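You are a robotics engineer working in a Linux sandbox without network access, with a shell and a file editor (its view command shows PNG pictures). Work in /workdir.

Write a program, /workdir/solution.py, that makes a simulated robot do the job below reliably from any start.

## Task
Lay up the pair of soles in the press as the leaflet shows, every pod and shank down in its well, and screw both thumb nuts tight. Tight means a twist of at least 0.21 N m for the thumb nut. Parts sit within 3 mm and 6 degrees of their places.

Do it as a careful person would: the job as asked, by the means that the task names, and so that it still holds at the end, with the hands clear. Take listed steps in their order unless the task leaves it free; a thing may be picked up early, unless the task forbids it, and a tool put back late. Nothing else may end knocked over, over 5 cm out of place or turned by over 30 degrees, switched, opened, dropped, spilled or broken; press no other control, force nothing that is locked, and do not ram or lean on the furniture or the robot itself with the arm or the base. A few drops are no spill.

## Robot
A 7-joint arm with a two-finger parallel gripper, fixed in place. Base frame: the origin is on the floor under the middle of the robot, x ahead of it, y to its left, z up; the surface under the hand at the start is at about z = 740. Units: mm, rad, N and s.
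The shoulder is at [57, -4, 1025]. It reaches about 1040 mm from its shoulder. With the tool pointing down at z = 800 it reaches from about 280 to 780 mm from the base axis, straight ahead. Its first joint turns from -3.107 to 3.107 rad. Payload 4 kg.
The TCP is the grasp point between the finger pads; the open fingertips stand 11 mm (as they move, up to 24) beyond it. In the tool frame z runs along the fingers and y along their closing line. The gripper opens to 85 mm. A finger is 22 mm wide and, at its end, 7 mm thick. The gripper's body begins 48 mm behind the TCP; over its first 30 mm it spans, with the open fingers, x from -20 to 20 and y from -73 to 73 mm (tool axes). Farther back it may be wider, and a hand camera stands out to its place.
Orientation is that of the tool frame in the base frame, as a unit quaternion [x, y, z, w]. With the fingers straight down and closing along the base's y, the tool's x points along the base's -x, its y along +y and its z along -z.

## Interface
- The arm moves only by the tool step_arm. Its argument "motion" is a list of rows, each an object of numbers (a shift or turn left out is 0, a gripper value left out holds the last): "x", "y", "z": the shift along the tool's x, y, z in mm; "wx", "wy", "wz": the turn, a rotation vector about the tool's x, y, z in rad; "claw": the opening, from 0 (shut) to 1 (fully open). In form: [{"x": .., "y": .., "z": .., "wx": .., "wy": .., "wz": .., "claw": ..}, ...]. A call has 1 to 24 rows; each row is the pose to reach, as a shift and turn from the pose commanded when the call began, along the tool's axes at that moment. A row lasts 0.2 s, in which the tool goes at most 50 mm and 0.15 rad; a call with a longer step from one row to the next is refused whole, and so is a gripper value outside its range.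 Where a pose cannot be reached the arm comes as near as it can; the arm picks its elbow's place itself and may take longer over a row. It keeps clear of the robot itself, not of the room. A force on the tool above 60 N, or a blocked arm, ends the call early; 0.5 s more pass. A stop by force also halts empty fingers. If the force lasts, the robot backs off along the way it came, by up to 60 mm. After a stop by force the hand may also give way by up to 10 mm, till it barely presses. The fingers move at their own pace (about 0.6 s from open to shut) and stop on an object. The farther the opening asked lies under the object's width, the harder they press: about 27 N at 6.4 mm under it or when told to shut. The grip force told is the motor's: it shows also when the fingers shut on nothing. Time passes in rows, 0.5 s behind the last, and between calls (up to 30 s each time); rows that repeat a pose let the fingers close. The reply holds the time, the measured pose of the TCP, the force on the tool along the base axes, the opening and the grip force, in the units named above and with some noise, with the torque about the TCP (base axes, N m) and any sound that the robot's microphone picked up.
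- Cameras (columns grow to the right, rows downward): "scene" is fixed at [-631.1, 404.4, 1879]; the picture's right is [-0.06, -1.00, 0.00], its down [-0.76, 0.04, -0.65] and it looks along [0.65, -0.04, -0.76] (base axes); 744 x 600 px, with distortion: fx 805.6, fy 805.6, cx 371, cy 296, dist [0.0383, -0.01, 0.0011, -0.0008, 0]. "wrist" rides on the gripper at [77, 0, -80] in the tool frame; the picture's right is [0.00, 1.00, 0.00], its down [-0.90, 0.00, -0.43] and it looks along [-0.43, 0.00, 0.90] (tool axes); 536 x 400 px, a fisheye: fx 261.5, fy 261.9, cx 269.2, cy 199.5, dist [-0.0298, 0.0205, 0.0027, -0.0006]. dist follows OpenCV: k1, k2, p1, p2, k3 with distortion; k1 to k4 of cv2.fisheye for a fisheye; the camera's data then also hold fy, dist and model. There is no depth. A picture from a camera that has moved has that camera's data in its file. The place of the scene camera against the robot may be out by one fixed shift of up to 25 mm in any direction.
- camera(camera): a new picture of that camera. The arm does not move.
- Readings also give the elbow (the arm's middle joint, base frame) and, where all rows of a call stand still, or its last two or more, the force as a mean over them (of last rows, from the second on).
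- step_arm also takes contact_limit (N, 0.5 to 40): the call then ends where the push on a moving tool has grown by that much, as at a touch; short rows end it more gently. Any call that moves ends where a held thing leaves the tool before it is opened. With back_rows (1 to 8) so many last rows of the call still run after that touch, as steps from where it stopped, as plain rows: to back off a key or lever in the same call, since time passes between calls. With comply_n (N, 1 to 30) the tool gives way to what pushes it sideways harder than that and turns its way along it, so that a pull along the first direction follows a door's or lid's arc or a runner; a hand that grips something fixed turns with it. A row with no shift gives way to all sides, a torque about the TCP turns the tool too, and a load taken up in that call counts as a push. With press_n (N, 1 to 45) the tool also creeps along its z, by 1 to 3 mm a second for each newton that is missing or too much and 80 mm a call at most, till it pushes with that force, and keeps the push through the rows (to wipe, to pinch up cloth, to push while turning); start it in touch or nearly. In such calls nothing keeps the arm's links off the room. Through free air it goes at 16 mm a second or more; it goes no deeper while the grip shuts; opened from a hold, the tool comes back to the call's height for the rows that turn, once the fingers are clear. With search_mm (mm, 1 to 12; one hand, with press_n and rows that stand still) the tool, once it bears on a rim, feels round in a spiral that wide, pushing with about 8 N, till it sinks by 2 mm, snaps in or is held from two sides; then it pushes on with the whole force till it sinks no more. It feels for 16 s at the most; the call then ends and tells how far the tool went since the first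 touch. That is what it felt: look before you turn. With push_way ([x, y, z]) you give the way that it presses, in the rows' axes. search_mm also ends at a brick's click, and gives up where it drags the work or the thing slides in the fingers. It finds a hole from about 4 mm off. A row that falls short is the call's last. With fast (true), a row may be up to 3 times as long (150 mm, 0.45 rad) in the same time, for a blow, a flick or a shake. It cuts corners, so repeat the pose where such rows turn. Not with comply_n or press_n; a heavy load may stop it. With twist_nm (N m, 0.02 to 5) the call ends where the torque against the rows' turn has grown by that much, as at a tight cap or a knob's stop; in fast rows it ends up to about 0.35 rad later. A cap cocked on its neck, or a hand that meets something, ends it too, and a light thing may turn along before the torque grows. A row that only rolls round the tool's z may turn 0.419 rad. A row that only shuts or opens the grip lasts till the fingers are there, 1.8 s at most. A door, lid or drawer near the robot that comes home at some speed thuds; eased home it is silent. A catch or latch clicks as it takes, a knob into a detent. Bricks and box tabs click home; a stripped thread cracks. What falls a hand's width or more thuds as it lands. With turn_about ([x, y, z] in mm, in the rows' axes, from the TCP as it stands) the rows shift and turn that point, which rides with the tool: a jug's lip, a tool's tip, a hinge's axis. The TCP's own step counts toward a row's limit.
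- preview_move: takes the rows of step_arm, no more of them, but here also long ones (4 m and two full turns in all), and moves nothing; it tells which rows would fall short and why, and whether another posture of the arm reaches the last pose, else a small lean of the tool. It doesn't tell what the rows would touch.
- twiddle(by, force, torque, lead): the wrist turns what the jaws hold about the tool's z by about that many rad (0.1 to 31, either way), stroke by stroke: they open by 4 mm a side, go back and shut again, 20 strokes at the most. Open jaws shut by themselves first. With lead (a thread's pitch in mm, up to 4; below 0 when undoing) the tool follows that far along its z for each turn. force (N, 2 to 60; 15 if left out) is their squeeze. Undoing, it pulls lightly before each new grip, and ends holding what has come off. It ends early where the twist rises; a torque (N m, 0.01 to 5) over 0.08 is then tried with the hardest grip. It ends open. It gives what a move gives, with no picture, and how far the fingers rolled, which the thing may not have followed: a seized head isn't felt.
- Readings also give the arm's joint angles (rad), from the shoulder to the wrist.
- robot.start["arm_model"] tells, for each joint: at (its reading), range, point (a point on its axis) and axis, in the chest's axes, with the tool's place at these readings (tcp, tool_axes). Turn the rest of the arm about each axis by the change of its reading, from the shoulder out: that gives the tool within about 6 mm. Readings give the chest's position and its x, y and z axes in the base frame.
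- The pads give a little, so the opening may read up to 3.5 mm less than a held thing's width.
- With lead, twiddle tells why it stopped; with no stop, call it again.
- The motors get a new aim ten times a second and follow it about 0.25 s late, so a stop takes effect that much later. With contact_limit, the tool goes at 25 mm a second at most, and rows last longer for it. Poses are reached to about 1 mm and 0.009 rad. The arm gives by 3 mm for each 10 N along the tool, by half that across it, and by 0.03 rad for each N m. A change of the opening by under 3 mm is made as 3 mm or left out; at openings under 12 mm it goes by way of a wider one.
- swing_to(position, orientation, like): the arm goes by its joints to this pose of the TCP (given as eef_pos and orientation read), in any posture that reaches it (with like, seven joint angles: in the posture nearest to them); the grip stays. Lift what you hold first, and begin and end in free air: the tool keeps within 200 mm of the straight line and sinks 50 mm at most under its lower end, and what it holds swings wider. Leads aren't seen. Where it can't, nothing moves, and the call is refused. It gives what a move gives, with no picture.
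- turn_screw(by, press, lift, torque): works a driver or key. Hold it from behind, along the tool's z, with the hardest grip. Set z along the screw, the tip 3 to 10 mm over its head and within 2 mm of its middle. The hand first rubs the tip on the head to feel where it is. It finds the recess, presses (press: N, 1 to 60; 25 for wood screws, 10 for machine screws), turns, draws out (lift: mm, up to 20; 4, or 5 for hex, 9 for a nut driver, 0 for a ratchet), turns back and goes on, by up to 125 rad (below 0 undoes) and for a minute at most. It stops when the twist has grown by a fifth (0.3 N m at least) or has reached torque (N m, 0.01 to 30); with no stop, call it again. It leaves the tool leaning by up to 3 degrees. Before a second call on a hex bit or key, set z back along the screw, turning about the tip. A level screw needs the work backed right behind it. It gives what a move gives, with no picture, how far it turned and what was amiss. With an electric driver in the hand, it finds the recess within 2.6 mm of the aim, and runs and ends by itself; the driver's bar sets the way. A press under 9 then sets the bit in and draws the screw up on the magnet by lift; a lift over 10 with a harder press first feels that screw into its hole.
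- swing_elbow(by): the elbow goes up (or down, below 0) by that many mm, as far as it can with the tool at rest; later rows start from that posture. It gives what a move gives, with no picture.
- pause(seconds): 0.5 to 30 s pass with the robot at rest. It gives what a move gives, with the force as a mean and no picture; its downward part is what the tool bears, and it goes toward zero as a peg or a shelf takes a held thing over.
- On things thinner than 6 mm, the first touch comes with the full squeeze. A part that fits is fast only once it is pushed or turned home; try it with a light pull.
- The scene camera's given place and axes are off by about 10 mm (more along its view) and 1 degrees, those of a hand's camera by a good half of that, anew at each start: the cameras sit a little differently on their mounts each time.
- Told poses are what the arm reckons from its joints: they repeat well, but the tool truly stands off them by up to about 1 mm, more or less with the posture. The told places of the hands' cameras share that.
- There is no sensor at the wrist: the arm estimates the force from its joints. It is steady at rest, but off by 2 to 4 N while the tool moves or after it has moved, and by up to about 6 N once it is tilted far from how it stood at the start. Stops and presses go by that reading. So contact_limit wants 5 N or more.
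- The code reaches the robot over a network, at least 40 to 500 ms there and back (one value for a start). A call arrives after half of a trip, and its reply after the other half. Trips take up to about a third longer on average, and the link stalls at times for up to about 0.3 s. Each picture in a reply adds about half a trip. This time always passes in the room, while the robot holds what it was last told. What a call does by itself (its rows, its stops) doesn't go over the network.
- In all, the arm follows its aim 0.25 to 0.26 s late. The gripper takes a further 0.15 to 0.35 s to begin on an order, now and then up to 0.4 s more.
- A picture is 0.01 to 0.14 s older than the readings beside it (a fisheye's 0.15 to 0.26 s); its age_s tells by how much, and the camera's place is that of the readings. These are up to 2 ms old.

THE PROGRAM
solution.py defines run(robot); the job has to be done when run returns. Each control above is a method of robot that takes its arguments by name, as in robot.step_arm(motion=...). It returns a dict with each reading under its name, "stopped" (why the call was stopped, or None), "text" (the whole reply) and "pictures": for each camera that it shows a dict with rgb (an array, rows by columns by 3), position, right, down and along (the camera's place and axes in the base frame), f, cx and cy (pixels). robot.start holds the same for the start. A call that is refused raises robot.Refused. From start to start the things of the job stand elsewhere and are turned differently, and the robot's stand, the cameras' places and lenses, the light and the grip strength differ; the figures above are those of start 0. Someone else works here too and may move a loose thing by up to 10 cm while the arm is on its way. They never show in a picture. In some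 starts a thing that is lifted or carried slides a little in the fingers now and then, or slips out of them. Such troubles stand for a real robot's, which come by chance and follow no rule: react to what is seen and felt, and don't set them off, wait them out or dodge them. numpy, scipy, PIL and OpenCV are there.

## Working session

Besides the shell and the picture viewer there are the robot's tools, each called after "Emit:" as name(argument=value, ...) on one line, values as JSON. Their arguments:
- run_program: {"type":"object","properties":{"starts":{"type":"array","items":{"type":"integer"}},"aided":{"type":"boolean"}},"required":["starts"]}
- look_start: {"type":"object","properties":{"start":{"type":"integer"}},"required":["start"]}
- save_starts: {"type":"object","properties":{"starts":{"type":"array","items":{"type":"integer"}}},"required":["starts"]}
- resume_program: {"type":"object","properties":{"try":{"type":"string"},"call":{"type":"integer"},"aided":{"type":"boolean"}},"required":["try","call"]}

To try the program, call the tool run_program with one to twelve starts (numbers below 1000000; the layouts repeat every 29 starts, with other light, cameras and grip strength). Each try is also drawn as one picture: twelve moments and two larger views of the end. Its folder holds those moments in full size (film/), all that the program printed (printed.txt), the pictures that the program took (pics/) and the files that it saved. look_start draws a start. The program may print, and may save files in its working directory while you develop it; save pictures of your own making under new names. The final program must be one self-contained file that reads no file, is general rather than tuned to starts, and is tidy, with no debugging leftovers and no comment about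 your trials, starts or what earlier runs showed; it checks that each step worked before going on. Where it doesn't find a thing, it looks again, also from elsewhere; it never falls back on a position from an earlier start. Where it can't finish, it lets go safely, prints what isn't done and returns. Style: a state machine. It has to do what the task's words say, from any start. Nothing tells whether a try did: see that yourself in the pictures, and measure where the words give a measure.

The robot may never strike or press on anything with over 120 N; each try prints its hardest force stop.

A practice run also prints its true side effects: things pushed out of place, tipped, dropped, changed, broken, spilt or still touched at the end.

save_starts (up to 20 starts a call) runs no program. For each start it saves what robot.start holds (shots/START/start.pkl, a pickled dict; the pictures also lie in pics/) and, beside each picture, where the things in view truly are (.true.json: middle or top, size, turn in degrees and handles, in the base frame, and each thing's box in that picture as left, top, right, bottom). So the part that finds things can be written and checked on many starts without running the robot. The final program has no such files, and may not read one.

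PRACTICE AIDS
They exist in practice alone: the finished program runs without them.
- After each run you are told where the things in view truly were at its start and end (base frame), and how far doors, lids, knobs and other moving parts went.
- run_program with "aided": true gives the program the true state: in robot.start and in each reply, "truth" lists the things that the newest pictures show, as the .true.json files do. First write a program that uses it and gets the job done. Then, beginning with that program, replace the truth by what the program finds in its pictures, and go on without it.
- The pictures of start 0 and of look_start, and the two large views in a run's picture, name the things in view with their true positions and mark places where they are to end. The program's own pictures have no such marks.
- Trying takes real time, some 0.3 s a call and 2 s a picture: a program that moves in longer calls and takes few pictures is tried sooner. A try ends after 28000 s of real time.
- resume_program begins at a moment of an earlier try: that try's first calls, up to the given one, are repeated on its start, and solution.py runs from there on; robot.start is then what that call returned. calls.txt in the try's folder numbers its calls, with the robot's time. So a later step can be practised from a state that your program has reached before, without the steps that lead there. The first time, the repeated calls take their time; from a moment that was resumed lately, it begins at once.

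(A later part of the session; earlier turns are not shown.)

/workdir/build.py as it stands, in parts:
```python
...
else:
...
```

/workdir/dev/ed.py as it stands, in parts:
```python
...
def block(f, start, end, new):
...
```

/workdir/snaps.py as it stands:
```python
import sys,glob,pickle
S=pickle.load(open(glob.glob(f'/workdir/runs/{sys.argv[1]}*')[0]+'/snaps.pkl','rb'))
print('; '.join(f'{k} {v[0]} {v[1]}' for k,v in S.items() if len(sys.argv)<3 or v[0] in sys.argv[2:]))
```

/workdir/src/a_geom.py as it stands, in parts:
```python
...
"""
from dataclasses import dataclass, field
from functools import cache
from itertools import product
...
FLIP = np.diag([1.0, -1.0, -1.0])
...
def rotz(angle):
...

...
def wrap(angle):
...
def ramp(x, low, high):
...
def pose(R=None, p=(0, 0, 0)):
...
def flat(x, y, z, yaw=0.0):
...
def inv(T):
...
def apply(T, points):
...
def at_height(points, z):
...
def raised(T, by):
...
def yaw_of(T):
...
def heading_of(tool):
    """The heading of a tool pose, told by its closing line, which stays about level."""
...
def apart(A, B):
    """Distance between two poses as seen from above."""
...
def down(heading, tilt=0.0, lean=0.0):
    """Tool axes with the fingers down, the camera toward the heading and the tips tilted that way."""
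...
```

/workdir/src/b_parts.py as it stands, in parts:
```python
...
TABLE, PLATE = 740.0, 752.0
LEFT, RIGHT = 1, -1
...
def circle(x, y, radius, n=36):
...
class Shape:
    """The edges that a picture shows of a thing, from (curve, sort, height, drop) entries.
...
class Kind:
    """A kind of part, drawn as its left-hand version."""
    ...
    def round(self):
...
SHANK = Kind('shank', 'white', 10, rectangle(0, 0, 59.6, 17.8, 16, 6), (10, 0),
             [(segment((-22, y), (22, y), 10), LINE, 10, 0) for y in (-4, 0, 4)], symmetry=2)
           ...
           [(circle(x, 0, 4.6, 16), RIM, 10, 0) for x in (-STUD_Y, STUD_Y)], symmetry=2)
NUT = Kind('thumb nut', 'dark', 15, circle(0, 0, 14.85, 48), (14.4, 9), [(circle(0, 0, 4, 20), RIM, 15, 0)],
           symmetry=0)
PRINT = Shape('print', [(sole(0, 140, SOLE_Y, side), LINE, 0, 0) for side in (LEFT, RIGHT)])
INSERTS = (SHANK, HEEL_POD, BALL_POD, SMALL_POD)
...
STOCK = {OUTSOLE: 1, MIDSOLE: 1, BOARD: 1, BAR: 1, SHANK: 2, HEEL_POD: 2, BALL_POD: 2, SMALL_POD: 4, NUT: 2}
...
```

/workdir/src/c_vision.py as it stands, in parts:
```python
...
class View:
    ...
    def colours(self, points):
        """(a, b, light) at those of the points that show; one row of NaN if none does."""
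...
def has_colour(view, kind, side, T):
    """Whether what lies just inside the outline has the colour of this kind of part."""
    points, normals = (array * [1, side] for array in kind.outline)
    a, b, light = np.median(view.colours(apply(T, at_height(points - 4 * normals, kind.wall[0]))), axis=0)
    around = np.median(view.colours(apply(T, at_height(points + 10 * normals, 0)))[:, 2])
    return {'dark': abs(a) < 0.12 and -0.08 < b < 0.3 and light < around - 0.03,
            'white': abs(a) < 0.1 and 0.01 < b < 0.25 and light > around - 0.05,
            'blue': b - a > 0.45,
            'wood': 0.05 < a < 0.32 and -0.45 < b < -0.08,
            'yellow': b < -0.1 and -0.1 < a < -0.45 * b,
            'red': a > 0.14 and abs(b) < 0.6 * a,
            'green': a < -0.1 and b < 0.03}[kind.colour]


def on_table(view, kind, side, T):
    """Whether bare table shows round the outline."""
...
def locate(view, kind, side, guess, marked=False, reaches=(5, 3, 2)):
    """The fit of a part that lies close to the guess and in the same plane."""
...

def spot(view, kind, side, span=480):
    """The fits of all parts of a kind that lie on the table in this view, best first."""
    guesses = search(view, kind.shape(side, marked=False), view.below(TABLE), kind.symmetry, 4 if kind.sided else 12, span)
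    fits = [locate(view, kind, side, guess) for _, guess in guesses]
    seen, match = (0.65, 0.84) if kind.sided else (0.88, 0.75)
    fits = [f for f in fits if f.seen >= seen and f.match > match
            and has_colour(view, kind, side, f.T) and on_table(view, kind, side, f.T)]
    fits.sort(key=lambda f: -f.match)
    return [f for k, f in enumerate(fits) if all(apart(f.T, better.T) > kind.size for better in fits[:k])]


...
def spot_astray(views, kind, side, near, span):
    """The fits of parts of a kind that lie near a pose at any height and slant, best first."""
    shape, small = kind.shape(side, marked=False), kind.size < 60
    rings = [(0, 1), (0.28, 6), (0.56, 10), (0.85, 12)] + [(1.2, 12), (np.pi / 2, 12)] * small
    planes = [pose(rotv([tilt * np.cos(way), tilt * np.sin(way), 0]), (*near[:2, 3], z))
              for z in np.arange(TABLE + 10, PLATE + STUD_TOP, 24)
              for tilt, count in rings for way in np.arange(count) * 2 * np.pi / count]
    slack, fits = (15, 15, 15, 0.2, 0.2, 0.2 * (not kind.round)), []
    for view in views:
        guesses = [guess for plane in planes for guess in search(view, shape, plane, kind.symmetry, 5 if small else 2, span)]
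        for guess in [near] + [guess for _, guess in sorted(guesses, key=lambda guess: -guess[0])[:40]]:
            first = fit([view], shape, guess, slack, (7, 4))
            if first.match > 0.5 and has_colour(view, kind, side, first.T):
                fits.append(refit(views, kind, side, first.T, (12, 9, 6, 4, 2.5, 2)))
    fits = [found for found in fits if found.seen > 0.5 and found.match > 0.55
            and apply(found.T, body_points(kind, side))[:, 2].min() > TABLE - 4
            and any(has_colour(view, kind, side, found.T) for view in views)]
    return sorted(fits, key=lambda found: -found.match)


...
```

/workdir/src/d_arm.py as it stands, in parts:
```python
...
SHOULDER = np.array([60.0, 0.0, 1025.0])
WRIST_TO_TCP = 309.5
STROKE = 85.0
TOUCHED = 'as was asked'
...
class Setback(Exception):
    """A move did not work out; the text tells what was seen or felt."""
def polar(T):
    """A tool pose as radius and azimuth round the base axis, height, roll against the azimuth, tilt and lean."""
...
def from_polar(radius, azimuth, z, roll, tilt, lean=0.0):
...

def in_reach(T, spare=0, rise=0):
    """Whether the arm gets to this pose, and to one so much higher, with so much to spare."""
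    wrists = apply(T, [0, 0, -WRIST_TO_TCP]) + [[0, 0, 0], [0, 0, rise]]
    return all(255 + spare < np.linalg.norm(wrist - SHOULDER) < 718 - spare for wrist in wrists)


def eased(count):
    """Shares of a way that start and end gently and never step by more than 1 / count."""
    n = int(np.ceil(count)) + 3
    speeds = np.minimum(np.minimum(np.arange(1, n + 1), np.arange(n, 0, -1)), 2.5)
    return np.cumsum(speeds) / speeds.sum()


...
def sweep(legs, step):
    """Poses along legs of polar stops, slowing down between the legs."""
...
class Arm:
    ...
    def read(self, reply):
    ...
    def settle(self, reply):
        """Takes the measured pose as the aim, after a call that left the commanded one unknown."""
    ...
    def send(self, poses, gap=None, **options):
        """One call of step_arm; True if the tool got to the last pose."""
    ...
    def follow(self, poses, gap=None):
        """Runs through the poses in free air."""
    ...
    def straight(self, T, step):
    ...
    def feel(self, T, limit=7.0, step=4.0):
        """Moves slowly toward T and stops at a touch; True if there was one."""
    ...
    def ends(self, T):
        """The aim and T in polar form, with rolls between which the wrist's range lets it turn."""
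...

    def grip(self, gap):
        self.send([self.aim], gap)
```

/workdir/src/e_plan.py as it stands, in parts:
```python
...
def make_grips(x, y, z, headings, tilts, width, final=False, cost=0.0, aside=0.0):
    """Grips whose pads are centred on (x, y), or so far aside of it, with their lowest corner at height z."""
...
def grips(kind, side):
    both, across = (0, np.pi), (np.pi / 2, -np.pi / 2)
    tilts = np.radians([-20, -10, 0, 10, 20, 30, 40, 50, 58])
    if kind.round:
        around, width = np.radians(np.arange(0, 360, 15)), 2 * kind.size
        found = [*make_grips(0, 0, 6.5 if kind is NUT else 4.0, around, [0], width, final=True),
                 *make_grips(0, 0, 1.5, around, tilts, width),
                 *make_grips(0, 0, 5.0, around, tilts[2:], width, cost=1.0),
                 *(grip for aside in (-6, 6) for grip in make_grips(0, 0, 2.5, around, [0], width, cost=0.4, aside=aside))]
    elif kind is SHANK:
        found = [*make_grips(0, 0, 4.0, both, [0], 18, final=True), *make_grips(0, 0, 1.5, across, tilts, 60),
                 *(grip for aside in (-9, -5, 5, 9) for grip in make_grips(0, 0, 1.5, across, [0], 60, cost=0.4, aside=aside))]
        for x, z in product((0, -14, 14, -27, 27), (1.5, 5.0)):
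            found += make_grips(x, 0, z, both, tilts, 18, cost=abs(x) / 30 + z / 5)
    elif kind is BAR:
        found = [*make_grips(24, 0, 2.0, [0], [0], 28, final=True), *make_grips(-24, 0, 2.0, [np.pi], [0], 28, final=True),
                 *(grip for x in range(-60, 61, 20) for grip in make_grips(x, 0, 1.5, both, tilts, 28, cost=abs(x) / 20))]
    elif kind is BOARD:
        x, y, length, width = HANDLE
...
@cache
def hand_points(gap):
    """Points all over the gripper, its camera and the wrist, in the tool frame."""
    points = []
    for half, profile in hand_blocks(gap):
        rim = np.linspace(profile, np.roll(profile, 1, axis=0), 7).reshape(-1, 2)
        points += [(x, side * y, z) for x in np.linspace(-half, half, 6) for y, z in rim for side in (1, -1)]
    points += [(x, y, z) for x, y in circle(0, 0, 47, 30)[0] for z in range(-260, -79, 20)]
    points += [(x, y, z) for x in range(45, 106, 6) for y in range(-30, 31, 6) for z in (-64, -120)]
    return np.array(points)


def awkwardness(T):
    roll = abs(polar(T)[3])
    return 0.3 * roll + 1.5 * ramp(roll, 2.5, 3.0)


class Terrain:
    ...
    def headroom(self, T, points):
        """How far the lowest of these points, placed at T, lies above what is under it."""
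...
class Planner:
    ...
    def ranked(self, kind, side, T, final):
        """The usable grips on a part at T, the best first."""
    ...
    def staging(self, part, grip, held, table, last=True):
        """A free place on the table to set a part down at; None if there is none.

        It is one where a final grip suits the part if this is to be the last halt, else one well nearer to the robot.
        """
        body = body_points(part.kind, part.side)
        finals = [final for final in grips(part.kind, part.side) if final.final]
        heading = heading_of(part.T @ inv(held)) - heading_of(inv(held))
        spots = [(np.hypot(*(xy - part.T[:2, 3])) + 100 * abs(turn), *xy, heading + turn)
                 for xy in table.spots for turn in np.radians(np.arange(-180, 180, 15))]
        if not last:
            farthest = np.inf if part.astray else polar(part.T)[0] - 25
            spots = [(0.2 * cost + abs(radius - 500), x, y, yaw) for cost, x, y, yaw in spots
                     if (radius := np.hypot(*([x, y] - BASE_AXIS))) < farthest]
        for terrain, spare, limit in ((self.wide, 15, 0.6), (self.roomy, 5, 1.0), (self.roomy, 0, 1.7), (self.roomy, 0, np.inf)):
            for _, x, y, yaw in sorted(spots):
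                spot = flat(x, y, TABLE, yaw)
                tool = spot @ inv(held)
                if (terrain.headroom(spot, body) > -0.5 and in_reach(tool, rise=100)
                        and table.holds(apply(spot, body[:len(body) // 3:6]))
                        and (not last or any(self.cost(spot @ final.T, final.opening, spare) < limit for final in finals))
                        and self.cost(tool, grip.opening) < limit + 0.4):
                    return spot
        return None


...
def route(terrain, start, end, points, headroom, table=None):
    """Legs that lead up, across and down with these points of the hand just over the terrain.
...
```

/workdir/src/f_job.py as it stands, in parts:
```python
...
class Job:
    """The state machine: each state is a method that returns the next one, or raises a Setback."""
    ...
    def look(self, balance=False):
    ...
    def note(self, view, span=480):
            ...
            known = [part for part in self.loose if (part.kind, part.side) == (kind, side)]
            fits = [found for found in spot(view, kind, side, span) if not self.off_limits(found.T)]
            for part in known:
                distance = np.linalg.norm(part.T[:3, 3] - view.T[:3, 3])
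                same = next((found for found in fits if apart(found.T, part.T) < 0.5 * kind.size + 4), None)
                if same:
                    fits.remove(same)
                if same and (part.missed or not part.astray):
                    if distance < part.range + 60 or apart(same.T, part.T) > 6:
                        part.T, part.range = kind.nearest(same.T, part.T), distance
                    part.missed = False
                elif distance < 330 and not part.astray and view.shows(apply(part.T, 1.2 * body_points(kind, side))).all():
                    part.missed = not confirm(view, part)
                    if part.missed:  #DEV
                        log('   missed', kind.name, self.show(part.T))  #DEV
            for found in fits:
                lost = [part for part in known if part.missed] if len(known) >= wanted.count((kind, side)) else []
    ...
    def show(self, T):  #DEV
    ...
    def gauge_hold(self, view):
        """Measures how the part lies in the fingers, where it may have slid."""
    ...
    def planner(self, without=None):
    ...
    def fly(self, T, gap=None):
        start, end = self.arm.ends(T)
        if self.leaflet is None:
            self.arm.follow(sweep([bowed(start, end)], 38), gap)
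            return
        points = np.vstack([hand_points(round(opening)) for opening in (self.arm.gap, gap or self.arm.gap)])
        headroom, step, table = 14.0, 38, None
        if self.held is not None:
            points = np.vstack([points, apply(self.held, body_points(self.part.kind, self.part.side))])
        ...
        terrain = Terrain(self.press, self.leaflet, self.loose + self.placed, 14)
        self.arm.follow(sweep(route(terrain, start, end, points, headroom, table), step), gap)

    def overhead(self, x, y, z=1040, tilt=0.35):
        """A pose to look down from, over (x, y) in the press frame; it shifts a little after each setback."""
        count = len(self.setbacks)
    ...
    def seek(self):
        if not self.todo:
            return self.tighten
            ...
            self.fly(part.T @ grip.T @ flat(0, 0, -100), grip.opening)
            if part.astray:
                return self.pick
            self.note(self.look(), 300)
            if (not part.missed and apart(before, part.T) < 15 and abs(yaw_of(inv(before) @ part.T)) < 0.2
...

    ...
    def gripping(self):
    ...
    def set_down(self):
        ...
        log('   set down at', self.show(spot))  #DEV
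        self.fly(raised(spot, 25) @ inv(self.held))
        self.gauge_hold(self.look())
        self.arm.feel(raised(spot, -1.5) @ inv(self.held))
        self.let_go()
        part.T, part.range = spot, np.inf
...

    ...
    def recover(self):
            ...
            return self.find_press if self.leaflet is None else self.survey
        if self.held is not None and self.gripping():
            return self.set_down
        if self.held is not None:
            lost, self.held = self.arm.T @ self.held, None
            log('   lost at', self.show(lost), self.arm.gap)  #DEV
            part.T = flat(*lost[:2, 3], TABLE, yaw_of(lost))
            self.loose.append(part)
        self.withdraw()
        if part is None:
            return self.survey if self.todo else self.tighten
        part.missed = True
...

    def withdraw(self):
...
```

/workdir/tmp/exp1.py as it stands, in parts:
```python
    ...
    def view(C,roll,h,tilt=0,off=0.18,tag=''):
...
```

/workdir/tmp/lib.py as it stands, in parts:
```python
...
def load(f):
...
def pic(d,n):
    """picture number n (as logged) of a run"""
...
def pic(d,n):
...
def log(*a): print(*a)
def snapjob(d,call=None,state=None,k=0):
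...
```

```bash
cd /workdir && python - <<'E'
from dev.ed import *
sub('src/a_geom.py',"from dataclasses import dataclass, field\n","from dataclasses import dataclass, field, replace\n")
sub('src/b_parts.py',"PRINT = Shape(","KNOB_MIDDLE = 9.9\nUPTURNED = pose(FLIP, (0, 0, NUT.height))\nPRINT = Shape(")
sub('src/c_vision.py','def spot(view, kind, side, span=480):','''def hub_beyond(view, T):
    """Whether a nut that was taken to lie at T has its brass hub on the other side."""
    here, beyond = (np.mean(view.colours(apply(T, at_height(circle(0, 0, 7, 24)[0], z)))[:, 1] < -0.5) for z in (2.5, 17))
    return beyond > max(here, 0.25)


def spot(view, kind, side, span=480):''')
sub('src/e_plan.py',"""    elif kind is SHANK:
""","""        for tilt in tilts[2:] if kind is NUT else []:
            found += [replace(grip, T=UPTURNED @ grip.T)
                      for grip in make_grips(0, 0, 1.5, around, [tilt], width, cost=12 * (tilts[-1] - tilt))]
    elif kind is SHANK:
""",
"""@cache
def hand_points""",'''def letting_go(held):
    """The tool's pose over a spot at which it sets a part down; a nut held hub up is tipped so as to fall upright."""
    if held[2, 2] < 0:
        return inv(held)
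    return pose(down(0, -0.8), (0, 0, NUT.size + 3)) @ flat(*-apply(held, [0, 0, KNOB_MIDDLE]))


@cache
def hand_points''',
"""        heading = heading_of(part.T @ inv(held)) - heading_of(inv(held))
""","""        release = letting_go(held)
        heading = heading_of(part.T @ inv(held)) - heading_of(release)
""","tool = spot @ inv(held)","tool = spot @ release")
sub('src/f_job.py',"""        if part.astray:
            self.views.append(view)
""","""        if part.kind is NUT and len(self.views) < 6 and hub_beyond(view, part.T):
            part.T = part.T @ flat(0, 0, (2 * KNOB_MIDDLE - NUT.height) * part.astray) @ UPTURNED
            log('   hub up', self.show(part.T))  #DEV
            self.views.append(view)
            return self.seek
        if part.astray:
            self.views.append(view)
""",
"""        self.fly(raised(spot, 25) @ inv(self.held))
        self.gauge_hold(self.look())
        self.arm.feel(raised(spot, -1.5) @ inv(self.held))
""","""        self.fly(raised(spot, 25) @ letting_go(self.held))
        self.gauge_hold(self.look())
        self.arm.feel(raised(spot, -1.5) @ letting_go(self.held))
""")
E
python snaps.py 030_start2 | tail -32 | cut -c1-100 | tr '\n' ';'
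cat > tmp/t32.py <<'E'
exec(open('/workdir/tmp/lib.py').read())
import re
for d in sorted(glob.glob('runs/030*')+glob.glob('runs/028*')+glob.glob('runs/029*')):
    c=np.load(d+'/calib.npz'); kind=None; out=[]
    for l in open(d+'/log.txt'):
        m=re.match(r'\s*(\d+) == (.*?)( \((left|right)\))? \[',l)
        if m: kind=next(k for k in STOCK if k.name==m[2])
        m=re.match(r'\s*(\d+)\s+confirm \[(.*?)\]',l)
        if m and kind is NUT:
            x=np.array(m[2].split(),float); v=pic(d,int(m[1])); T=c['press']@pose(Rotation.from_euler('xyz',x[3:],degrees=True).as_matrix(),x[:3])
            out.append([round(float(np.mean(v.colours(apply(T, at_height(circle(0, 0, 7, 24)[0], z)))[:, 1] < -0.5)),2) for z in (2.5, 17)])
    if np.any(out): print(d,out)
E
python tmp/t32.py
```

```text
0 find_press outsole (left); 3 gauge outsole (left); 13 find_leaflet outsole (left); 15 survey outso;runs/029_start49 [[0.04, 0.0], [0.0, 0.0]]
runs/029_start67 [[0.08, 0.0], [0.08, 0.0]]
runs/030_start14 [[0.0, 0.0], [0.0, 0.0], [0.0, 0.0], [0.08, 0.0]]
runs/030_start2 [[0.0, 0.0], [0.0, 0.0], [0.0, 0.0], [0.33, 1.0]]
```

```bash
cd /workdir && python snaps.py 030_start2 | tr ';' '\n' | grep "thumb nut (right" | head -12
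```

```text
 438 pick thumb nut (right)
 443 carry thumb nut (right)
 445 recover thumb nut (right)
 447 hunt thumb nut (right)
 449 seek thumb nut (right)
 451 pick thumb nut (right)
 456 carry thumb nut (right)
 457 align thumb nut (right)
 459 seat thumb nut (right)
 461 run_down thumb nut (right)
 466 check thumb nut (right)
 468 recover thumb nut (right)
```

```bash
cd /workdir && cat > dev/flip.py <<'E'

# ---- practice only: tip an upright nut over on purpose a few times
_choose, _letting_go, _set_down, TIPS, TIPPING = Job.choose, letting_go, Job.set_down, [3], [False]
def choose(self, parts):
    part, grip = _choose(self, parts)
    TIPPING[0] = False
    if part.kind is NUT and grip.final and TIPS[0]:
        steep = [g for g in self.planner().ranked(NUT, LEFT, part.T, False) if 0.5 < -g.T[2, 2] < 0.55]
        if steep: grip, TIPPING[0] = steep[0], True
    return part, grip
def letting_go(held):
    if TIPPING[0]: return pose(down(0, (-0.8, -0.55, -0.9)[TIPS[0] - 1]), (0, 0, NUT.size + (3, 0.5, 14)[TIPS[0] - 1])) @ flat(*-apply(held, [0, 0, KNOB_MIDDLE]))
    return _letting_go(held)
def set_down(self):
    state = _set_down(self)
    if TIPPING[0]: TIPS[0] -= 1; TIPPING[0] = False; log('   TIPPED'); self.views = []
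    return state
Job.choose, Job.set_down = choose, set_down
E
python build.py from=030_start2:447 extra=dev/flip.py
```

```text
(no output)
```

Emit:
resume_program(try="030_start2", call=447, aided=true)

```text
start 2: the program ran to its end; ended at 1643 s after 253 calls; force stops 0; side effects: none; picture: runs/031_start2/film.png
truly, at the start (base frame, mm): left outsole middle [325.0, 533.0, 744.0], turned -43.0 degrees; left midsole middle [727.0, 184.0, 748.0], turned -45.0 degrees; left press board middle [136.0, 748.0, 752.0], turned 112.0 degrees; yellow heel pod middle [160.0, 422.0, 745.0], turned -75.0 degrees; red ball pod middle [101.0, 461.0, 745.0], turned -56.0 degrees; green small pod middle [23.0, 542.0, 745.0], turned 157.0 degrees; green small pod middle [41.0, 599.0, 745.0], turned -3.0 degrees; white arch shank middle [114.0, 538.0, 745.0], turned 136.0 degrees; right outsole middle [616.0, 247.0, 744.0], turned -47.0 degrees; right midsole middle [237.0, 637.0, 748.0], turned 127.0 degrees; right press board middle [880.0, 126.0, 752.0], turned 100.0 degrees; yellow heel pod middle [500.0, 91.0, 745.0], turned -79.0 degrees; red ball pod middle [757.0, -82.0, 745.0], turned 104.0 degrees; green small pod middle [492.0, 171.0, 745.0], turned -12.0 degrees; green small pod middle [610.0, -56.0, 745.0], turned 58.0 degrees; white arch shank middle [534.0, 42.0, 745.0], turned -53.0 degrees
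truly, at the end (base frame, mm): left outsole middle [428.0, 428.0, 756.0], turned -45.0 degrees; left midsole middle [427.0, 428.0, 768.0], turned -45.0 degrees; left press board middle [427.0, 428.0, 789.0], turned -45.0 degrees; right outsole middle [505.0, 350.0, 756.0], turned -45.0 degrees; right midsole middle [505.0, 350.0, 768.0], turned -45.0 degrees; right press board middle [504.0, 350.0, 789.0], turned -45.0 degrees; red clamp bar middle [460.0, 382.0, 807.0], turned -45.0 degrees; thumb nut middle [376.0, 467.0, 820.0], turned 97.0 degrees; thumb nut middle [631.0, 225.0, 747.0], turned 103.0 degrees
Stopped, as the part is not to be seen. Not done: thumb nut (right), tightening the nuts.
```

```bash
cd /workdir && cut -c1-170 runs/031_start2/log.txt | sed 's/  */ /g' | head -60
```

```text
 1 missed thumb nut [ -12.5 -149.9 -12. 0. 0. -17.9]
 1 new thumb nut [ 2.6 -231.2 -12. 0. 0. -44.8] 1. 1
 1 == thumb nut (right) [ 2.6 -231.2 -12. 0. 0. -44.8] r 613.1
 3 hub up [ -1.1 -227.5 3. 180. 0. -44.8]
 3 !! setback in seek the hand cannot get at it
 6 not found
 19 missing [('thumb nut', 1)] 1
 19 !! setback in seek the part is not to be seen
 22 not found
 35 missing [('thumb nut', 1)] 1
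 35 !! setback in seek the part is not to be seen
 38 not found
 51 missing [('thumb nut', 1)] 1
 51 !! setback in seek the part is not to be seen
 54 not found
 67 missing [('thumb nut', 1)] 1
 67 !! setback in seek the part is not to be seen
 70 not found
 83 missing [('thumb nut', 1)] 1
 83 !! setback in seek the part is not to be seen
 86 not found
 99 missing [('thumb nut', 1)] 1
 99 !! setback in seek the part is not to be seen
102 not found
115 missing [('thumb nut', 1)] 1
115 !! setback in seek the part is not to be seen
```

```bash
cd /workdir && cat > tmp/t33.py <<'E'
exec(open('/workdir/tmp/lib.py').read())
d='runs/031_start2'; S=pickle.load(open(d+'/snaps.pkl','rb')); print([(c,v[0]) for c,v in S.items()][:8])
j=snapjob(d,state='recover'); p=j.part; print(j.show(p.T),p.missed,p.range)
o=j.planner(without=p); r=o.ranked(NUT,LEFT,p.T,False); print(len(r))
for g in grips(NUT,LEFT)[-200::24]:
    T=p.T@g.T; print(polar(T),in_reach(T,0,100),o.tight.headroom(T,hand_points(round(g.opening))))
held=inv(grips(NUT,LEFT)[-1].T); R=letting_go(held); print(polar(R),R[:3,3],o.tight.headroom(flat(500,0,TABLE)@R,hand_points(44)))
ims=[]
for n in (2,3,4,5,6,7,8,9):
    v=pic(d,n); T=j.press@flat(0.7,-232.6,-12); f=locate(v,NUT,LEFT,T); print(n,round(f.match,2),round(f.seen,2),has_colour(v,NUT,LEFT,f.T),on_table(v,NUT,LEFT,f.T),len(spot(v,NUT,LEFT)),np.median(v.colours(apply(f.T,at_height(NUT.outline[0]*0.73,14.4))),axis=0))
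E
python tmp/t33.py
```

```text
[(447, 'hunt'), (449, 'seek'), (451, 'pick'), (453, 'seek'), (455, 'hunt'), (462, 'survey'), (488, 'seek'), (490, 'hunt')]Traceback (most recent call last):
  File "/workdir/tmp/t33.py", line 3, in <module>
    j=snapjob(d,state='recover'); p=j.part; print(j.show(p.T),p.missed,p.range)
  File "<string>", line 60, in snapjob
IndexError: list index out of range
```

```bash
cd /workdir && sed -i "s/snapjob(d,state='recover')/snapjob(d,453)/" tmp/t33.py && python tmp/t33.py
```

```text
[(447, 'hunt'), (449, 'seek'), (451, 'pick'), (453, 'seek'), (455, 'hunt'), (462, 'survey'), (488, 'seek'), (490, 'hunt')]
[  -1.1 -227.5    3.   180.     0.   -44.8] False 224.50944678221632
215
[607.612   0.391 767.566  -1.438   0.349   0.   ] True 3.0532688467253593
[609.297   0.372 767.555   1.723   0.524   0.   ] True 2.9315003123533643
[607.442   0.393 767.555  -1.44    0.524   0.   ] True 2.9315003123533643
[609.545   0.369 766.753   1.725   0.698   0.   ] True 2.7662363653645343
[607.233   0.396 766.753  -1.443   0.698   0.   ] True -11.563074865710973
[609.998   0.364 765.183   1.73    0.873  -0.   ] True 2.562498467160708
[606.871   0.401 765.183  -1.448   0.873  -0.   ] True -31.875943842466995
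[610.511   0.359 763.406   1.735   1.012   0.   ] True 2.3759322635997933
[606.487   0.406 763.406  -1.453   1.012   0.   ] True -56.446459023708826
[38.806  3.142 27.356 -3.142 -0.8    0.   ] [21.194  0.    27.356] -3.3769893547840866
2 1.0 1.0 True True 1 [-0.015  0.067  3.937]
3 0.85 1.0 True True 1 [-0.018  0.092  4.274]
4 1.0 1.0 True True 1 [ 0.035 -0.048  4.042]
5 1.0 1.0 True True 1 [ 0.027 -0.037  3.894]
6 1.0 1.0 True True 1 [ 0.024 -0.044  4.28 ]
7 1.0 1.0 False True 0 [ 0.055 -0.124  3.928]
8 1.0 1.0 False True 0 [ 0.068 -0.19   3.74 ]
9 1.0 1.0 False True 0 [ 0.084 -0.179  3.928]
```

```bash
cd /workdir && python - <<'E'
from dev.ed import *
sub('src/e_plan.py',"pose(down(0, -0.8), (0, 0, NUT.size + 3))","pose(down(0, -0.77), (0, 0, NUT.size + 4))")
sub('src/b_parts.py',"Kind('thumb nut', 'dark'","Kind('thumb nut', 'dark or brass'")
sub('src/c_vision.py',"""            'white': abs(a)""","""            'dark or brass': abs(a) < 0.14 and -0.3 < b < 0.3 and light < around - 0.03,
            'white': abs(a)""","[:, 2].min() > TABLE - 4","[:, 2].min() > TABLE - 7")
sub('src/f_job.py',"if distance < part.range + 60 or apart(same.T, part.T) > 6:","if part.missed or distance < part.range + 60 or apart(same.T, part.T) > 6:")
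sub('dev/flip.py',"(-0.8, -0.55, -0.9)","(-0.77, -0.55, -0.87)","(3, 0.5, 14)","(4, 0.5, 17)")
E
python tmp/t33.py | tail -9; python build.py from=030_start2:447 extra=dev/flip.py
```

```text
[39.1    3.142 28.988 -3.142 -0.77   0.   ] [20.9    0.    28.988] 1.839715161840786
2 1.0 1.0 True True 1 [-0.015  0.067  3.937]
3 0.85 1.0 True True 1 [-0.018  0.092  4.274]
4 1.0 1.0 True True 1 [ 0.035 -0.048  4.042]
5 1.0 1.0 True True 1 [ 0.027 -0.037  3.894]
6 1.0 1.0 True True 1 [ 0.024 -0.044  4.28 ]
7 1.0 1.0 True True 1 [ 0.055 -0.124  3.928]
8 1.0 1.0 True True 1 [ 0.068 -0.19   3.74 ]
9 1.0 1.0 True True 1 [ 0.084 -0.179  3.928]
```

Emit:
resume_program(try="030_start2", call=447, aided=true)

```text
start 2: the program ran to its end; ended at 1296 s after 98 calls; force stops 0; side effects: none; picture: runs/032_start2/film.png
truly, at the start (base frame, mm): left outsole middle [325.0, 533.0, 744.0], turned -43.0 degrees; left midsole middle [727.0, 184.0, 748.0], turned -45.0 degrees; left press board middle [136.0, 748.0, 752.0], turned 112.0 degrees; yellow heel pod middle [160.0, 422.0, 745.0], turned -75.0 degrees; red ball pod middle [101.0, 461.0, 745.0], turned -56.0 degrees; green small pod middle [23.0, 542.0, 745.0], turned 157.0 degrees; green small pod middle [41.0, 599.0, 745.0], turned -3.0 degrees; white arch shank middle [114.0, 538.0, 745.0], turned 136.0 degrees; right outsole middle [616.0, 247.0, 744.0], turned -47.0 degrees; right midsole middle [237.0, 637.0, 748.0], turned 127.0 degrees; right press board middle [880.0, 126.0, 752.0], turned 100.0 degrees; yellow heel pod middle [500.0, 91.0, 745.0], turned -79.0 degrees; red ball pod middle [757.0, -82.0, 745.0], turned 104.0 degrees; green small pod middle [492.0, 171.0, 745.0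], turned -12.0 degrees; green small pod middle [610.0, -56.0, 745.0], turned 58.0 degrees; white arch shank middle [534.0, 42.0, 745.0], turned -53.0 degrees
truly, at the end (base frame, mm): left outsole middle [428.0, 428.0, 756.0], turned -45.0 degrees; left midsole middle [427.0, 428.0, 768.0], turned -45.0 degrees; left press board middle [427.0, 428.0, 789.0], turned -45.0 degrees; right outsole middle [505.0, 350.0, 756.0], turned -45.0 degrees; right midsole middle [505.0, 350.0, 768.0], turned -45.0 degrees; right press board middle [504.0, 350.0, 789.0], turned -45.0 degrees; red clamp bar middle [460.0, 382.0, 807.0], turned -45.0 degrees; thumb nut middle [376.0, 467.0, 820.0], turned 97.0 degrees; thumb nut middle [584.0, 140.0, 747.0], turned -150.0 degrees
Stopped, as the arm fell short. Not done: thumb nut (right), tightening the nuts.
```

```bash
cd /workdir && cut -c1-170 runs/032_start2/log.txt | sed 's/  */ /g' | grep -v "missed\|in hand" | head -70
```

```text
 1 new thumb nut [ 2.6 -231.2 -12. 0. 0. -44.8] 1. 1
 1 == thumb nut (right) [ 2.6 -231.2 -12. 0. 0. -44.8] r 613.18
 3 hub up [ -0.9 -227.6 3. 180. 0. -44.8]
 3 stage with [-0.12 1.01 0. ] 29.7 True
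 3 == thumb nut (right) [ -0.9 -227.6 3. 180. 0. -44.8] r 608.52
 4 confirm [ 1.1 -229.8 4.5 -177.5 1. -44.8] ([1.0, -229.8, 4.5, -177.5, 1.0, -44.8], 1.0)
 5 shut 30. 43.9 moved [ 0.27 -0.02 0. ] 0.82 0.92 [-0.52 -1.33] J [-1.05 -0.34]
 5 set down at [ -19.8 -211.7 -12. 0. 0. -89.6]
 6 == thumb nut (right) [ -19.8 -211.7 -12. 0. 0. -89.6] r 585.
 7 !! setback in seek the part is not to be seen
 10 astray at ([-21.6, -217.4, 2.7, -82.1, -57.0, -4.5], 0.87) ([-21.7, -217.4, 2.8, -84.8, -33.4, -0.7], 0.86)
 10 stage with [-1.15 -0.63 -0.06] 29.7 True
 10 == thumb nut (right) [ -21.6 -217.4 2.7 -82.1 -57. -4.5] r 585.46
 10 off by [-58.18 1.65 -3.96 -0.41 0.27 -0.76] .0]
out of reach, approached as far as the arm can: row 15 (row 15: joint 6 at its end (1 is at the shoulder); short by 6.0 mm and 0.087 rad)
joints allow a turn about the tool's z of: [2.793, -3.316]
chest position: [-0.1, 0.1, 1024.8]
chest axes: [[1.0, 0.0, 0.0], [0.0, 1.0, 0.0], [0.0, 0.0, 1.0]]
 10 !! setback in seek the arm fell short
 13 astray at ([-23.6, -218.2, 3.2, -95.9, -57.1, 7.5], 0.91) ([-23.6, -218.2, 3.2, -95.9, -57.1, 7.5], 0.91)
 13 stage with [-1.14 -0.5 -0.05] 29.7 True
 13 == thumb nut (right) [ -23.6 -218.2 3.2 -95.9 -57.1 7.5] r 583.96
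 14 confirm [ -24.4 -218.3 3.8 -95.7 -57.1 7.4] ([-24.7, -218.4, 4.0, -95.7, -57.1, 7.4], 0.98)
 15 shut 28.8 34.9 moved [-0.42 0.58 0. ] 0.78 0.88 [-0.63 -2.15] J [ 1.47 -0.9 ]
 15 set down at [ -90.3 -282.7 -12. 0. 0. 90.5]
 16 == thumb nut (right) [ -90.3 -282.7 -12. 0. 0. 90.5] r 554.28
 16 off by [ 2. -0.57 5.8 0.1 -0.11 -0.08] .0]
out of reach, approached as far as the arm can: row 23 (row 23: joint 4 at its end (1 is at the shoulder); short by 3.0 mm and 0.087 rad)
joints allow a turn about the tool's z of: [5.411, -2.443]
chest position: [-0.1, 0.1, 1024.8]
chest axes: [[1.0, 0.0, 0.0], [0.0, 1.0, 0.0], [0.0, 0.0, 1.0]]
 16 off by [ 2. -0.41 5.61 0.11 -0.11 -0.08] 29.1]
out of reach, approached as far as the arm can: row 2 (row 2: joint 4 at its end (1 is at the shoulder); short by 2.0 mm and 0.052 rad)
joints allow a turn about the tool's z of: [5.411, -2.443]
chest position: [-0.1, 0.1, 1024.8]
chest axes: [[1.0, 0.0, 0.0], [0.0, 1.0, 0.0], [0.0, 0.0, 1.0]]
 16 !! setback in seek the arm fell short
 17 new thumb nut [ -91.2 -259.5 -12. 0. 0. -44.8] 1. 1
 19 astray at ([-91.3, -259.5, -12.0, 0.0, 0.0, -40.5], 0.99) ([-91.3, -259.5, -12.0, 0.0, 0.0, -55.6], 0.99)
 19 == thumb nut (right) [ -91.3 -259.5 -12. 0. 0. -40.5] r 541.54
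 19 off by [25.32 -3.45 9.2 0.11 -0.13 -0.08] 9.9]
out of reach, approached as far as the arm can: row 13 (row 13: joint 4 at its end (1 is at the shoulder); short by 8.0 mm and 0.052 rad)
joints allow a turn about the tool's z of: [5.411, -1.92]
chest position: [-0.1, 0.1, 1024.8]
chest axes: [[1.0, 0.0, 0.0], [0.0, 1.0, 0.0], [0.0, 0.0, 1.0]]
 19 !! setback in seek the arm fell short
 21 off by [ 0.41 -0.62 0. -0. 0. 0.34] .1]
out of reach, approached as far as the arm can: row 21 (row 21: joint 6, 7 at its end (1 is at the shoulder); short by 1.0 mm and 0.087 rad)
joints allow a turn about the tool's z of: [6.283, 0.0]
chest position: [-0.1, 0.1, 1024.8]
chest axes: [[1.0, 0.0, 0.0], [0.0, 1.0, 0.0], [0.0, 0.0, 1.0]]
 21 off by [ 0.79 -2.1 0.7 -0. -0. 0.34] 10.1]
out of reach, approached as far as the arm can: row 2 (row 2: joint 6, 7 at its end (1 is at the shoulder); short by 2.0 mm and 0.087 rad)
joints allow a turn about the tool's z of: [6.283, 0.0]
chest position: [-0.1, 0.1, 1024.8]
chest axes: [[1.0, 0.0, 0.0], [0.0, 1.0, 0.0], [0.0, 0.0, 1.0]]
 21 !! setback in hunt the arm fell short
 23 off by [ 0.26 -0.64 0.2 -0. 0. 0.89] .0]
out of reach, approached as far as the arm can: row 16 (row 16: joint 6, 7 at its end (1 is at the shoulder); short by 1.0 mm and 0.052 rad)
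joints allow a turn about the tool's z of: [6.109, 0.0]
chest position: [-0.1, 0.1, 1024.8]
chest axes: [[1.0, 0.0, 0.0], [0.0, 1.0, 0.0], [0.0, 0.0, 1.0]]
 23 off by [ 1.04 -2.2 0.2 -0. 0. 0.88] 08.0]
out of reach, approached as far as the arm can: row 2 (row 2: joint 6, 7 at its end (1 is at the shoulder); short by 2.0 mm and 0.105 rad)
joints allow a turn about the tool's z of: [6.109, 0.0]
chest position: [-0.1, 0.1, 1024.8]
chest axes: [[1.0, 0.0, 0.0], [0.0, 1.0, 0.0], [0.0, 0.0, 1.0]]
 23 !! setback in hunt the arm fell short
 25 off by [-0.22 -1.16 0.6 -0. 0. 0.26] .1]
out of reach, approached as far as the arm can: row 22 (row 22: joint 6, 7 at its end (1 is at the shoulder); short by 1.0 mm and 0.122 rad)
```

```bash
cd /workdir && cat > tmp/t34.py <<'E'
exec(open('/workdir/tmp/lib.py').read())
st=pickle.load(open('shots/0/start.pkl','rb')); m=st['arm_model']; print(m)
d='runs/032_start2'; S=pickle.load(open(d+'/snaps.pkl','rb'))
for c,v in list(S.items())[:24]:
    j=snapjob(d,c); print(c,v[0],j.arm.joints.round(2),polar(j.arm.T).round(2))
J=[]
for d in glob.glob('runs/02[89]*')+glob.glob('runs/030*'):
    S=pickle.load(open(d+'/snaps.pkl','rb'))
    for c in list(S)[::2]:
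        j=snapjob(d,c); p=polar(j.arm.T); J.append(np.r_[j.arm.joints,j.arm.joints[0]-p[1],wrap(j.arm.joints[6]-p[3])])
print(np.percentile(J,[0,1,50,99,100],axis=0))
E
python tmp/t34.py
```

```text
{'at': [-0.62081, 0.49375, -1.26851, 1.43152, 0.46967, 1.55212, 2.5227], 'range': [[-3.05433, 3.05433], [-2.19911, 2.19911], [-3.05433, 3.05433], [0.03491, 2.53073], [-3.05433, 3.05433], [-2.04204, 2.04204], [-3.05433, 3.05433]], 'point': [[60.0, 0.0, -128.4], [56.9, -4.4, 0.0], [134.3, -67.6, 185.3], [212.1, -120.9, 373.4], [378.7, 4.6, 372.6], [464.9, 66.1, 370.8], [464.9, 66.3, 203.3]], 'axis': [[0.0, 0.0, 1.0], [0.5818, 0.8134, 0.0], [-0.3855, 0.2757, -0.8806], [-0.5105, 0.7312, 0.4524], [-0.8147, -0.5796, 0.0174], [-0.5797, 0.8148, -0.0002], [-0.0011, -0.0006, 1.0]], 'slides': [False, False, False, False, False, False, False], 'tcp': [465.1, 66.4, 61.3], 'tool_axes': [[-1.0, 0.0005, -0.0011], [0.0005, 1.0, 0.0006], [0.0011, 0.0006, -1.0]]}
447 hunt [ 0.47  0.71 -0.06  1.19  0.04  1.23 -0.06] [571.79   0.5  930.    -0.03   0.    -0.  ]
449 seek [ 0.46  0.7  -0.07  1.15  0.04  1.29 -0.03] [571.86   0.5  949.9   -0.    -0.     0.  ]
451 pick [ 0.78  0.92  0.31  2.48 -0.14 -1.18 -0.33] [514.12   0.4  816.9   -0.15   1.01   0.01]
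453 seek [ 0.71  0.97  0.31  2.22 -0.1  -0.99 -0.31] [594.68   0.39 791.3   -0.13   1.01   0.01]
454 pick [ 0.78  0.92  0.3   2.5  -0.15 -1.2  -0.33] [509.99   0.41 816.8   -0.15   1.01   0.01]
459 set_down [ 0.66  1.04  0.28  2.2  -0.06 -1.05 -0.34] [596.96   0.38 764.9   -0.18   1.     0.08]
465 seek [ 0.1   1.35  0.09  0.53 -0.65  1.81 -0.82] [593.64   0.36 803.2   -1.15  -0.77  -0.  ]
467 recover [-0.12  1.38 -1.06  2.53  2.69  1.77 -2.28] [487.19   0.42 816.7   -0.15   1.01   0.  ]
469 hunt [-0.21  1.7  -1.49  2.53  2.69  2.02 -1.79] [488.69   0.42 836.3   -0.16   1.01  -0.  ]
476 seek [-0.04  1.17 -1.59  1.14  1.21  1.75  0.42] [569.4    0.46 949.6    1.1    0.    -0.  ]
477 recover [ 0.32  1.29 -0.1   0.18  0.04  2.05 -0.25] [600.31   0.35 886.5   -0.25  -0.39  -0.04]
479 hunt [ 0.31  1.26 -0.1   0.2   0.03  2.06 -0.25] [597.86   0.35 902.1   -0.25  -0.38  -0.03]
486 seek [ 0.01  0.74 -0.49  1.18  0.34  1.31  1.37] [566.79   0.25 950.     1.59  -0.    -0.01]
488 pick [ 0.1   1.25 -0.16  0.42 -0.22  1.82 -0.95] [614.34   0.3  856.6   -1.08  -0.5   -0.06]
493 set_down [ 0.12  1.21 -0.16  0.81 -0.22  1.47 -0.9 ] [586.4    0.37 770.1   -1.14  -0.5   -0.05]
499 seek [ 0.46  0.89 -0.31  1.76  1.36  1.03  0.64] [542.99   0.26 802.4    2.11  -0.77   0.  ]
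501 recover [-0.62  1.08 -0.91  2.53 -0.22 -1.    1.  ] [462.5    0.22 814.7    0.21   0.87   0.  ]
503 hunt [-0.83  0.62 -1.16  2.46 -0.48 -0.52  0.97] [462.6    0.22 930.5    0.22   0.87  -0.  ]
510 seek [ 0.23  0.8  -0.26  0.98  0.19  1.38  0.95] [606.57   0.34 949.7    1.06   0.    -0.  ]
511 recover [-0.7   1.21 -1.18  2.53 -0.44 -1.06  1.29] [463.62   0.26 833.     0.21   0.88  -0.  ]
513 hunt [-0.86  0.84 -1.4   2.46 -0.78 -0.72  1.34] [463.34   0.26 930.4    0.21   0.88  -0.  ]
519 recover [-0.33  1.38 -2.06  1.6  -1.79 -2.04  3.06] [457.38   0.28 949.3    1.01  -0.    -0.  ]
521 hunt [-0.33  1.37 -2.06  1.59 -1.8  -2.05  3.06] [457.26   0.28 954.9    1.01  -0.    -0.  ]
527 recover [-0.22  1.39 -2.02  1.02 -1.49 -2.05  3.06] [595.63   0.17 949.8    0.58   0.    -0.  ]
[[-1.337  0.115 -1.646  0.021 -0.799 -0.487 -2.95  -0.945 -0.98 ]
 [-1.013  0.27  -1.227  0.595 -0.653  0.323 -2.489 -0.686 -0.887]
 [ 0.206  0.833 -0.314  1.443  0.302  1.    -0.216 -0.162 -0.205]
 [ 1.455  1.259  0.898  2.243  1.073  1.496  2.403  0.498  0.517]
 [ 1.592  1.436  1.264  2.487  1.148  1.923  2.69   0.813  0.754]]
```

```bash
cd /workdir && python - <<'E'
from dev.ed import *
block('src/d_arm.py','def in_reach(','def eased(','''def wrist_bend(T):
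    """The tool's axis as the forearm has it when the elbow is up: its shares along the forearm and downward from it."""
    line = apply(T, [0, 0, -WRIST_TO_TCP]) - SHOULDER
    level, length = np.hypot(*line[:2]), np.linalg.norm(line)
    corner = np.arccos(np.clip((FOREARM ** 2 + length ** 2 - UPPER_ARM ** 2) / (2 * FOREARM * length), -1, 1))
    return rotz(corner - np.arctan2(line[2], level))[:2, :2] @ [T[:2, 2] @ line[:2] / level, T[2, 2]] * [1, -1]


def in_reach(T, spare=0, rise=0):
    """Whether the arm gets to this pose, and so much higher or farther back, with so much to spare."""
    wrists = apply(T, [[0, 0, -WRIST_TO_TCP]] * 2 + [[0, 0, -WRIST_TO_TCP - rise]]) + np.outer([0, 1, 0], [0, 0, rise])
    lengths = np.linalg.norm(wrists - SHOULDER, axis=1)
    return 255 + spare < lengths.min() and lengths.max() < 718 - spare and wrist_bend(raised(T, rise))[0] > -0.33


''')
sub('src/d_arm.py',"WRIST_TO_TCP = 309.5\n","UPPER_ARM, FOREARM, WRIST_TO_TCP = 421.0, 314.5, 309.5\n",
"""    def grip(self, gap):""",'''    def twisted(self):
        """Whether the wrist or the elbow has gone round to where the joints soon come to their ends."""
        return self.joints[5] < 0 or abs(self.joints[4]) > 1.6 or abs(self.joints[2]) > 1.8

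    def unwind(self):
        """Goes high over the table and swings into the usual posture there."""
        azimuth = polar(self.T)[1]
        T = from_polar(470, azimuth, 1150, 0, 0.3)
        for stop in (raised(self.aim, T[2, 3] - self.aim[2, 3]), pose(self.aim[:3, :3], T[:3, 3])):
            self.send(self.straight(stop, 35))
        log('   unwind from', polar(self.T), self.joints)  #DEV
        if self.T[2, 3] < T[2, 3] - 80:
            raise Setback('the arm fell short')
        orientation, like = Rotation.from_matrix(T[:3, :3]).as_quat().tolist(), [float(azimuth), 0.2, 0, 1.4, 0, 1.2, 0]
        self.settle(self.robot.swing_to(position=T[:3, 3].tolist(), orientation=orientation, like=like))
        log('   unwound', polar(self.T), self.joints)  #DEV

    def grip(self, gap):''')
sub('src/e_plan.py',"    return 0.3 * roll + 1.5 * ramp(roll, 2.5, 3.0)\n","    return 0.3 * roll + 1.5 * ramp(roll, 2.5, 3.0) + 3 * ramp(-wrist_bend(T)[1], -0.3, 0.2)\n")
sub('src/f_job.py',"""        if self.held is not None and self.gripping():
            return self.set_down
        if self.held is not None:
            lost, self.held = self.arm.T @ self.held, None
            log('   lost at', self.show(lost), self.arm.gap)  #DEV
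            part.T = flat(*lost[:2, 3], TABLE, yaw_of(lost))
            self.loose.append(part)
        self.withdraw()
        if part is None:
""","""        if self.held is not None and not self.gripping():
            lost, self.held = self.arm.T @ self.held, None
            log('   lost at', self.show(lost), self.arm.gap)  #DEV
            part.T = flat(*lost[:2, 3], TABLE, yaw_of(lost))
            self.loose.append(part)
        if self.held is None:
            self.withdraw()
        if self.arm.twisted():
            self.arm.unwind()
        if self.held is not None:
            return self.set_down
        if part is None:
""",
"""        self.arm.follow(sweep(route(terrain, start, end, points, headroom, table), step), gap)
""","""        self.arm.follow(sweep(route(terrain, start, end, points, headroom, table), step), gap)
        if self.arm.twisted() and wrist_bend(T)[1] > 0.6 and self.held is None:
            raise Setback('the arm has twisted itself')
""")
E
cat > tmp/t35.py <<'E'
exec(open('/workdir/tmp/lib.py').read())
J=[]
for d in glob.glob('runs/02[89]*')+glob.glob('runs/030*'):
    S=pickle.load(open(d+'/snaps.pkl','rb'))
    for c in list(S)[1:]:
        j=snapjob(d,c); a,b=wrist_bend(j.arm.T); J.append([j.arm.joints[5],np.arccos(a),b,j.arm.joints[4],j.arm.joints[2],in_reach(j.arm.T)])
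J=np.array(J); print(np.percentile(J[:,0]-J[:,1],[0,1,50,99,100])); print(J[np.argsort(J[:,0])[[0,1,2,3,4,5,6,-4,-3,-2,-1]]]); print(np.percentile(J,[0,0.2,50,99.8,100],axis=0))
E
python tmp/t35.py; python build.py from=032_start2:527
```

```text
[-0.974 -0.019  0.033  0.382  0.54 ]
[[-0.487  0.487 -0.468 -0.066 -0.086  1.   ]
 [-0.363  0.369 -0.353 -0.101  0.066  1.   ]
 [-0.157  0.353 -0.179 -0.227  0.435  1.   ]
 [-0.08   0.12  -0.082 -0.208  0.3    1.   ]
 [-0.019  0.024 -0.022 -0.031  0.01   1.   ]
 [-0.014  0.017 -0.013 -0.126  0.01   1.   ]
 [ 0.021  0.022  0.021 -0.126  0.002  1.   ]
 [ 1.686  1.394  0.984  1.035 -1.314  1.   ]
 [ 1.686  1.39   0.983  1.031 -1.314  1.   ]
 [ 1.904  1.877  0.931  0.559 -0.782  0.   ]
 [ 1.923  1.889  0.927  0.555 -0.782  0.   ]]
[[-0.487  0.017 -0.468 -1.007 -1.33   0.   ]
 [ 0.149  0.194  0.137 -0.74  -1.292  1.   ]
 [ 0.99   0.916  0.792  0.302 -0.312  1.   ]
 [ 1.573  1.523  0.998  1.129  1.145  1.   ]
 [ 1.923  1.889  1.     1.227  1.309  1.   ]]
```

Emit:
resume_program(try="032_start2", call=527, aided=true)

```text
start 2: the program ran to its end; ended at 1626 s after 53 calls; force stops 0; side effects: none; picture: runs/033_start2/film.png
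truly, at the start (base frame, mm): left outsole middle [325.0, 533.0, 744.0], turned -43.0 degrees; left midsole middle [727.0, 184.0, 748.0], turned -45.0 degrees; left press board middle [136.0, 748.0, 752.0], turned 112.0 degrees; yellow heel pod middle [160.0, 422.0, 745.0], turned -75.0 degrees; red ball pod middle [101.0, 461.0, 745.0], turned -56.0 degrees; green small pod middle [23.0, 542.0, 745.0], turned 157.0 degrees; green small pod middle [41.0, 599.0, 745.0], turned -3.0 degrees; white arch shank middle [114.0, 538.0, 745.0], turned 136.0 degrees; right outsole middle [616.0, 247.0, 744.0], turned -47.0 degrees; right midsole middle [237.0, 637.0, 748.0], turned 127.0 degrees; right press board middle [880.0, 126.0, 752.0], turned 100.0 degrees; yellow heel pod middle [500.0, 91.0, 745.0], turned -79.0 degrees; red ball pod middle [757.0, -82.0, 745.0], turned 104.0 degrees; green small pod middle [492.0, 171.0, 745.0], turned -12.0 degrees; green small pod middle [610.0, -56.0, 745.0], turned 58.0 degrees; white arch shank middle [534.0, 42.0, 745.0], turned -53.0 degrees
truly, at the end (base frame, mm): left outsole middle [428.0, 428.0, 756.0], turned -45.0 degrees; left midsole middle [427.0, 428.0, 768.0], turned -45.0 degrees; left press board middle [427.0, 428.0, 789.0], turned -45.0 degrees; right outsole middle [505.0, 350.0, 756.0], turned -45.0 degrees; right midsole middle [505.0, 350.0, 768.0], turned -45.0 degrees; right press board middle [504.0, 350.0, 789.0], turned -45.0 degrees; red clamp bar middle [460.0, 382.0, 807.0], turned -45.0 degrees; thumb nut middle [376.0, 467.0, 819.0], turned -141.0 degrees; thumb nut middle [544.0, 299.0, 819.0], turned -142.0 degrees; leaflet middle [625.0, 574.0, 873.0], turned -44.0 degrees
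Done: the soles are laid up and both nuts are tight.
```

```bash
cd /workdir && cut -c1-170 runs/033_start2/log.txt | sed 's/  */ /g' | grep -v "missed\|in hand\|^chest\|^joints" | head -50
```

```text
 0 off by [ -1.18 -1.74 184.99 -0. 0. -0. ] 119.9]
out of reach, approached as far as the arm can: row 2 (row 2: joint 6, 7 at its end (1 is at the shoulder); short by 22.0 mm and 0.0 rad)
 0 unwind from [ 468.75 0.17 1149.2 0.58 0.01 -0.01] [-0.4 0.85 -1.77 1.04 -2.15 -2.05 3.03]
 0 unwound [ 470.03 0.17 1150.4 0. 0.3 0. ] [ 0.13 0.15 -0.04 1.4 0. 1.28 0. ]
 3 astray at ([-92.3, -259.7, -12.0, 0.0, 0.0, -44.9], 1.0) ([-92.3, -259.7, -12.0, 0.0, 0.0, -48.7], 1.0)
 3 == thumb nut (right) [ -92.3 -259.7 -12. 0. 0. -44.9] r 540.8
 5 confirm [ -91.9 -259.7 -12. 0. 0. -44.8] ([-92.1, -259.6, -12.0, 0.0, 0.0, -44.8], 0.97)
 6 shut 28.8 34.9 moved [0.08 0.32 0. ] 0.75 0.92 [0.73 1.85] J [ 0.79 -0.03]
 6 goal cost 0.01 -15.
 7 seat 6.9 [-0.13 -0.52 6.9 -0.03 -0.04 -0.27] [-0.1 -1.3 5.4]
 7 twiddle 12 0.06 12.01 5 None 44.
 7 twiddle 12 0.06 12.01 5 None 44.
 7 twiddle 10.16 0.06 10.16 4 None 44.
 8 lies [-0.44 0.17 0.42 0. ] 1. 0.75
 9 stopped: the twist at the wrist rose to the torque asked for force [ 0.5 -1.4 2.7] z 841.3
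 9 twiddle 8 0.06 3.33 4 None 44.4
 10 stopped: the twist at the wrist rose to the torque asked for force [-0.2 -1.6 1. ] z 840.9
 10 twiddle 8 0.3 3.72 4 None 44.
 11 stopped: the twist at the wrist rose to the torque asked for force [-1.6 0.5 1.6] z 841.9
 11 twiddle 8 0.3 0.02 2 None 44.
 12 stopped: the twist at the wrist rose to the torque asked for force [-0.5 -0.4 3. ] z 841.9
 12 twiddle 8 0.26 0.04 2 None 44.
```

```bash
cd /workdir && ls runs | tail -3 && grep -n "def unwind\|def wrist_bend\|def letting_go\|def remount\|def hub_beyond" src/*.py && time OMP_NUM_THREADS=1 OPENBLAS_NUM_THREADS=1 python tmp/sim.py 0 2; python build.py from=030_start2:447 extra=dev/flip.py
```

```text
031_start2
032_start2
033_start2
src/c_vision.py:343:def hub_beyond(view, T):
src/d_arm.py:28:def wrist_bend(T):
src/d_arm.py:186:    def unwind(self):
src/e_plan.py:72:def letting_go(held):
src/f_job.py:523:    def remount(self):
12 2 FAIL outsole (left) the hand cannot get at it [-28.  242.2  -6.6] r=590
real	4m46.183s
user	8m51.636s
sys	0m21.205s
```

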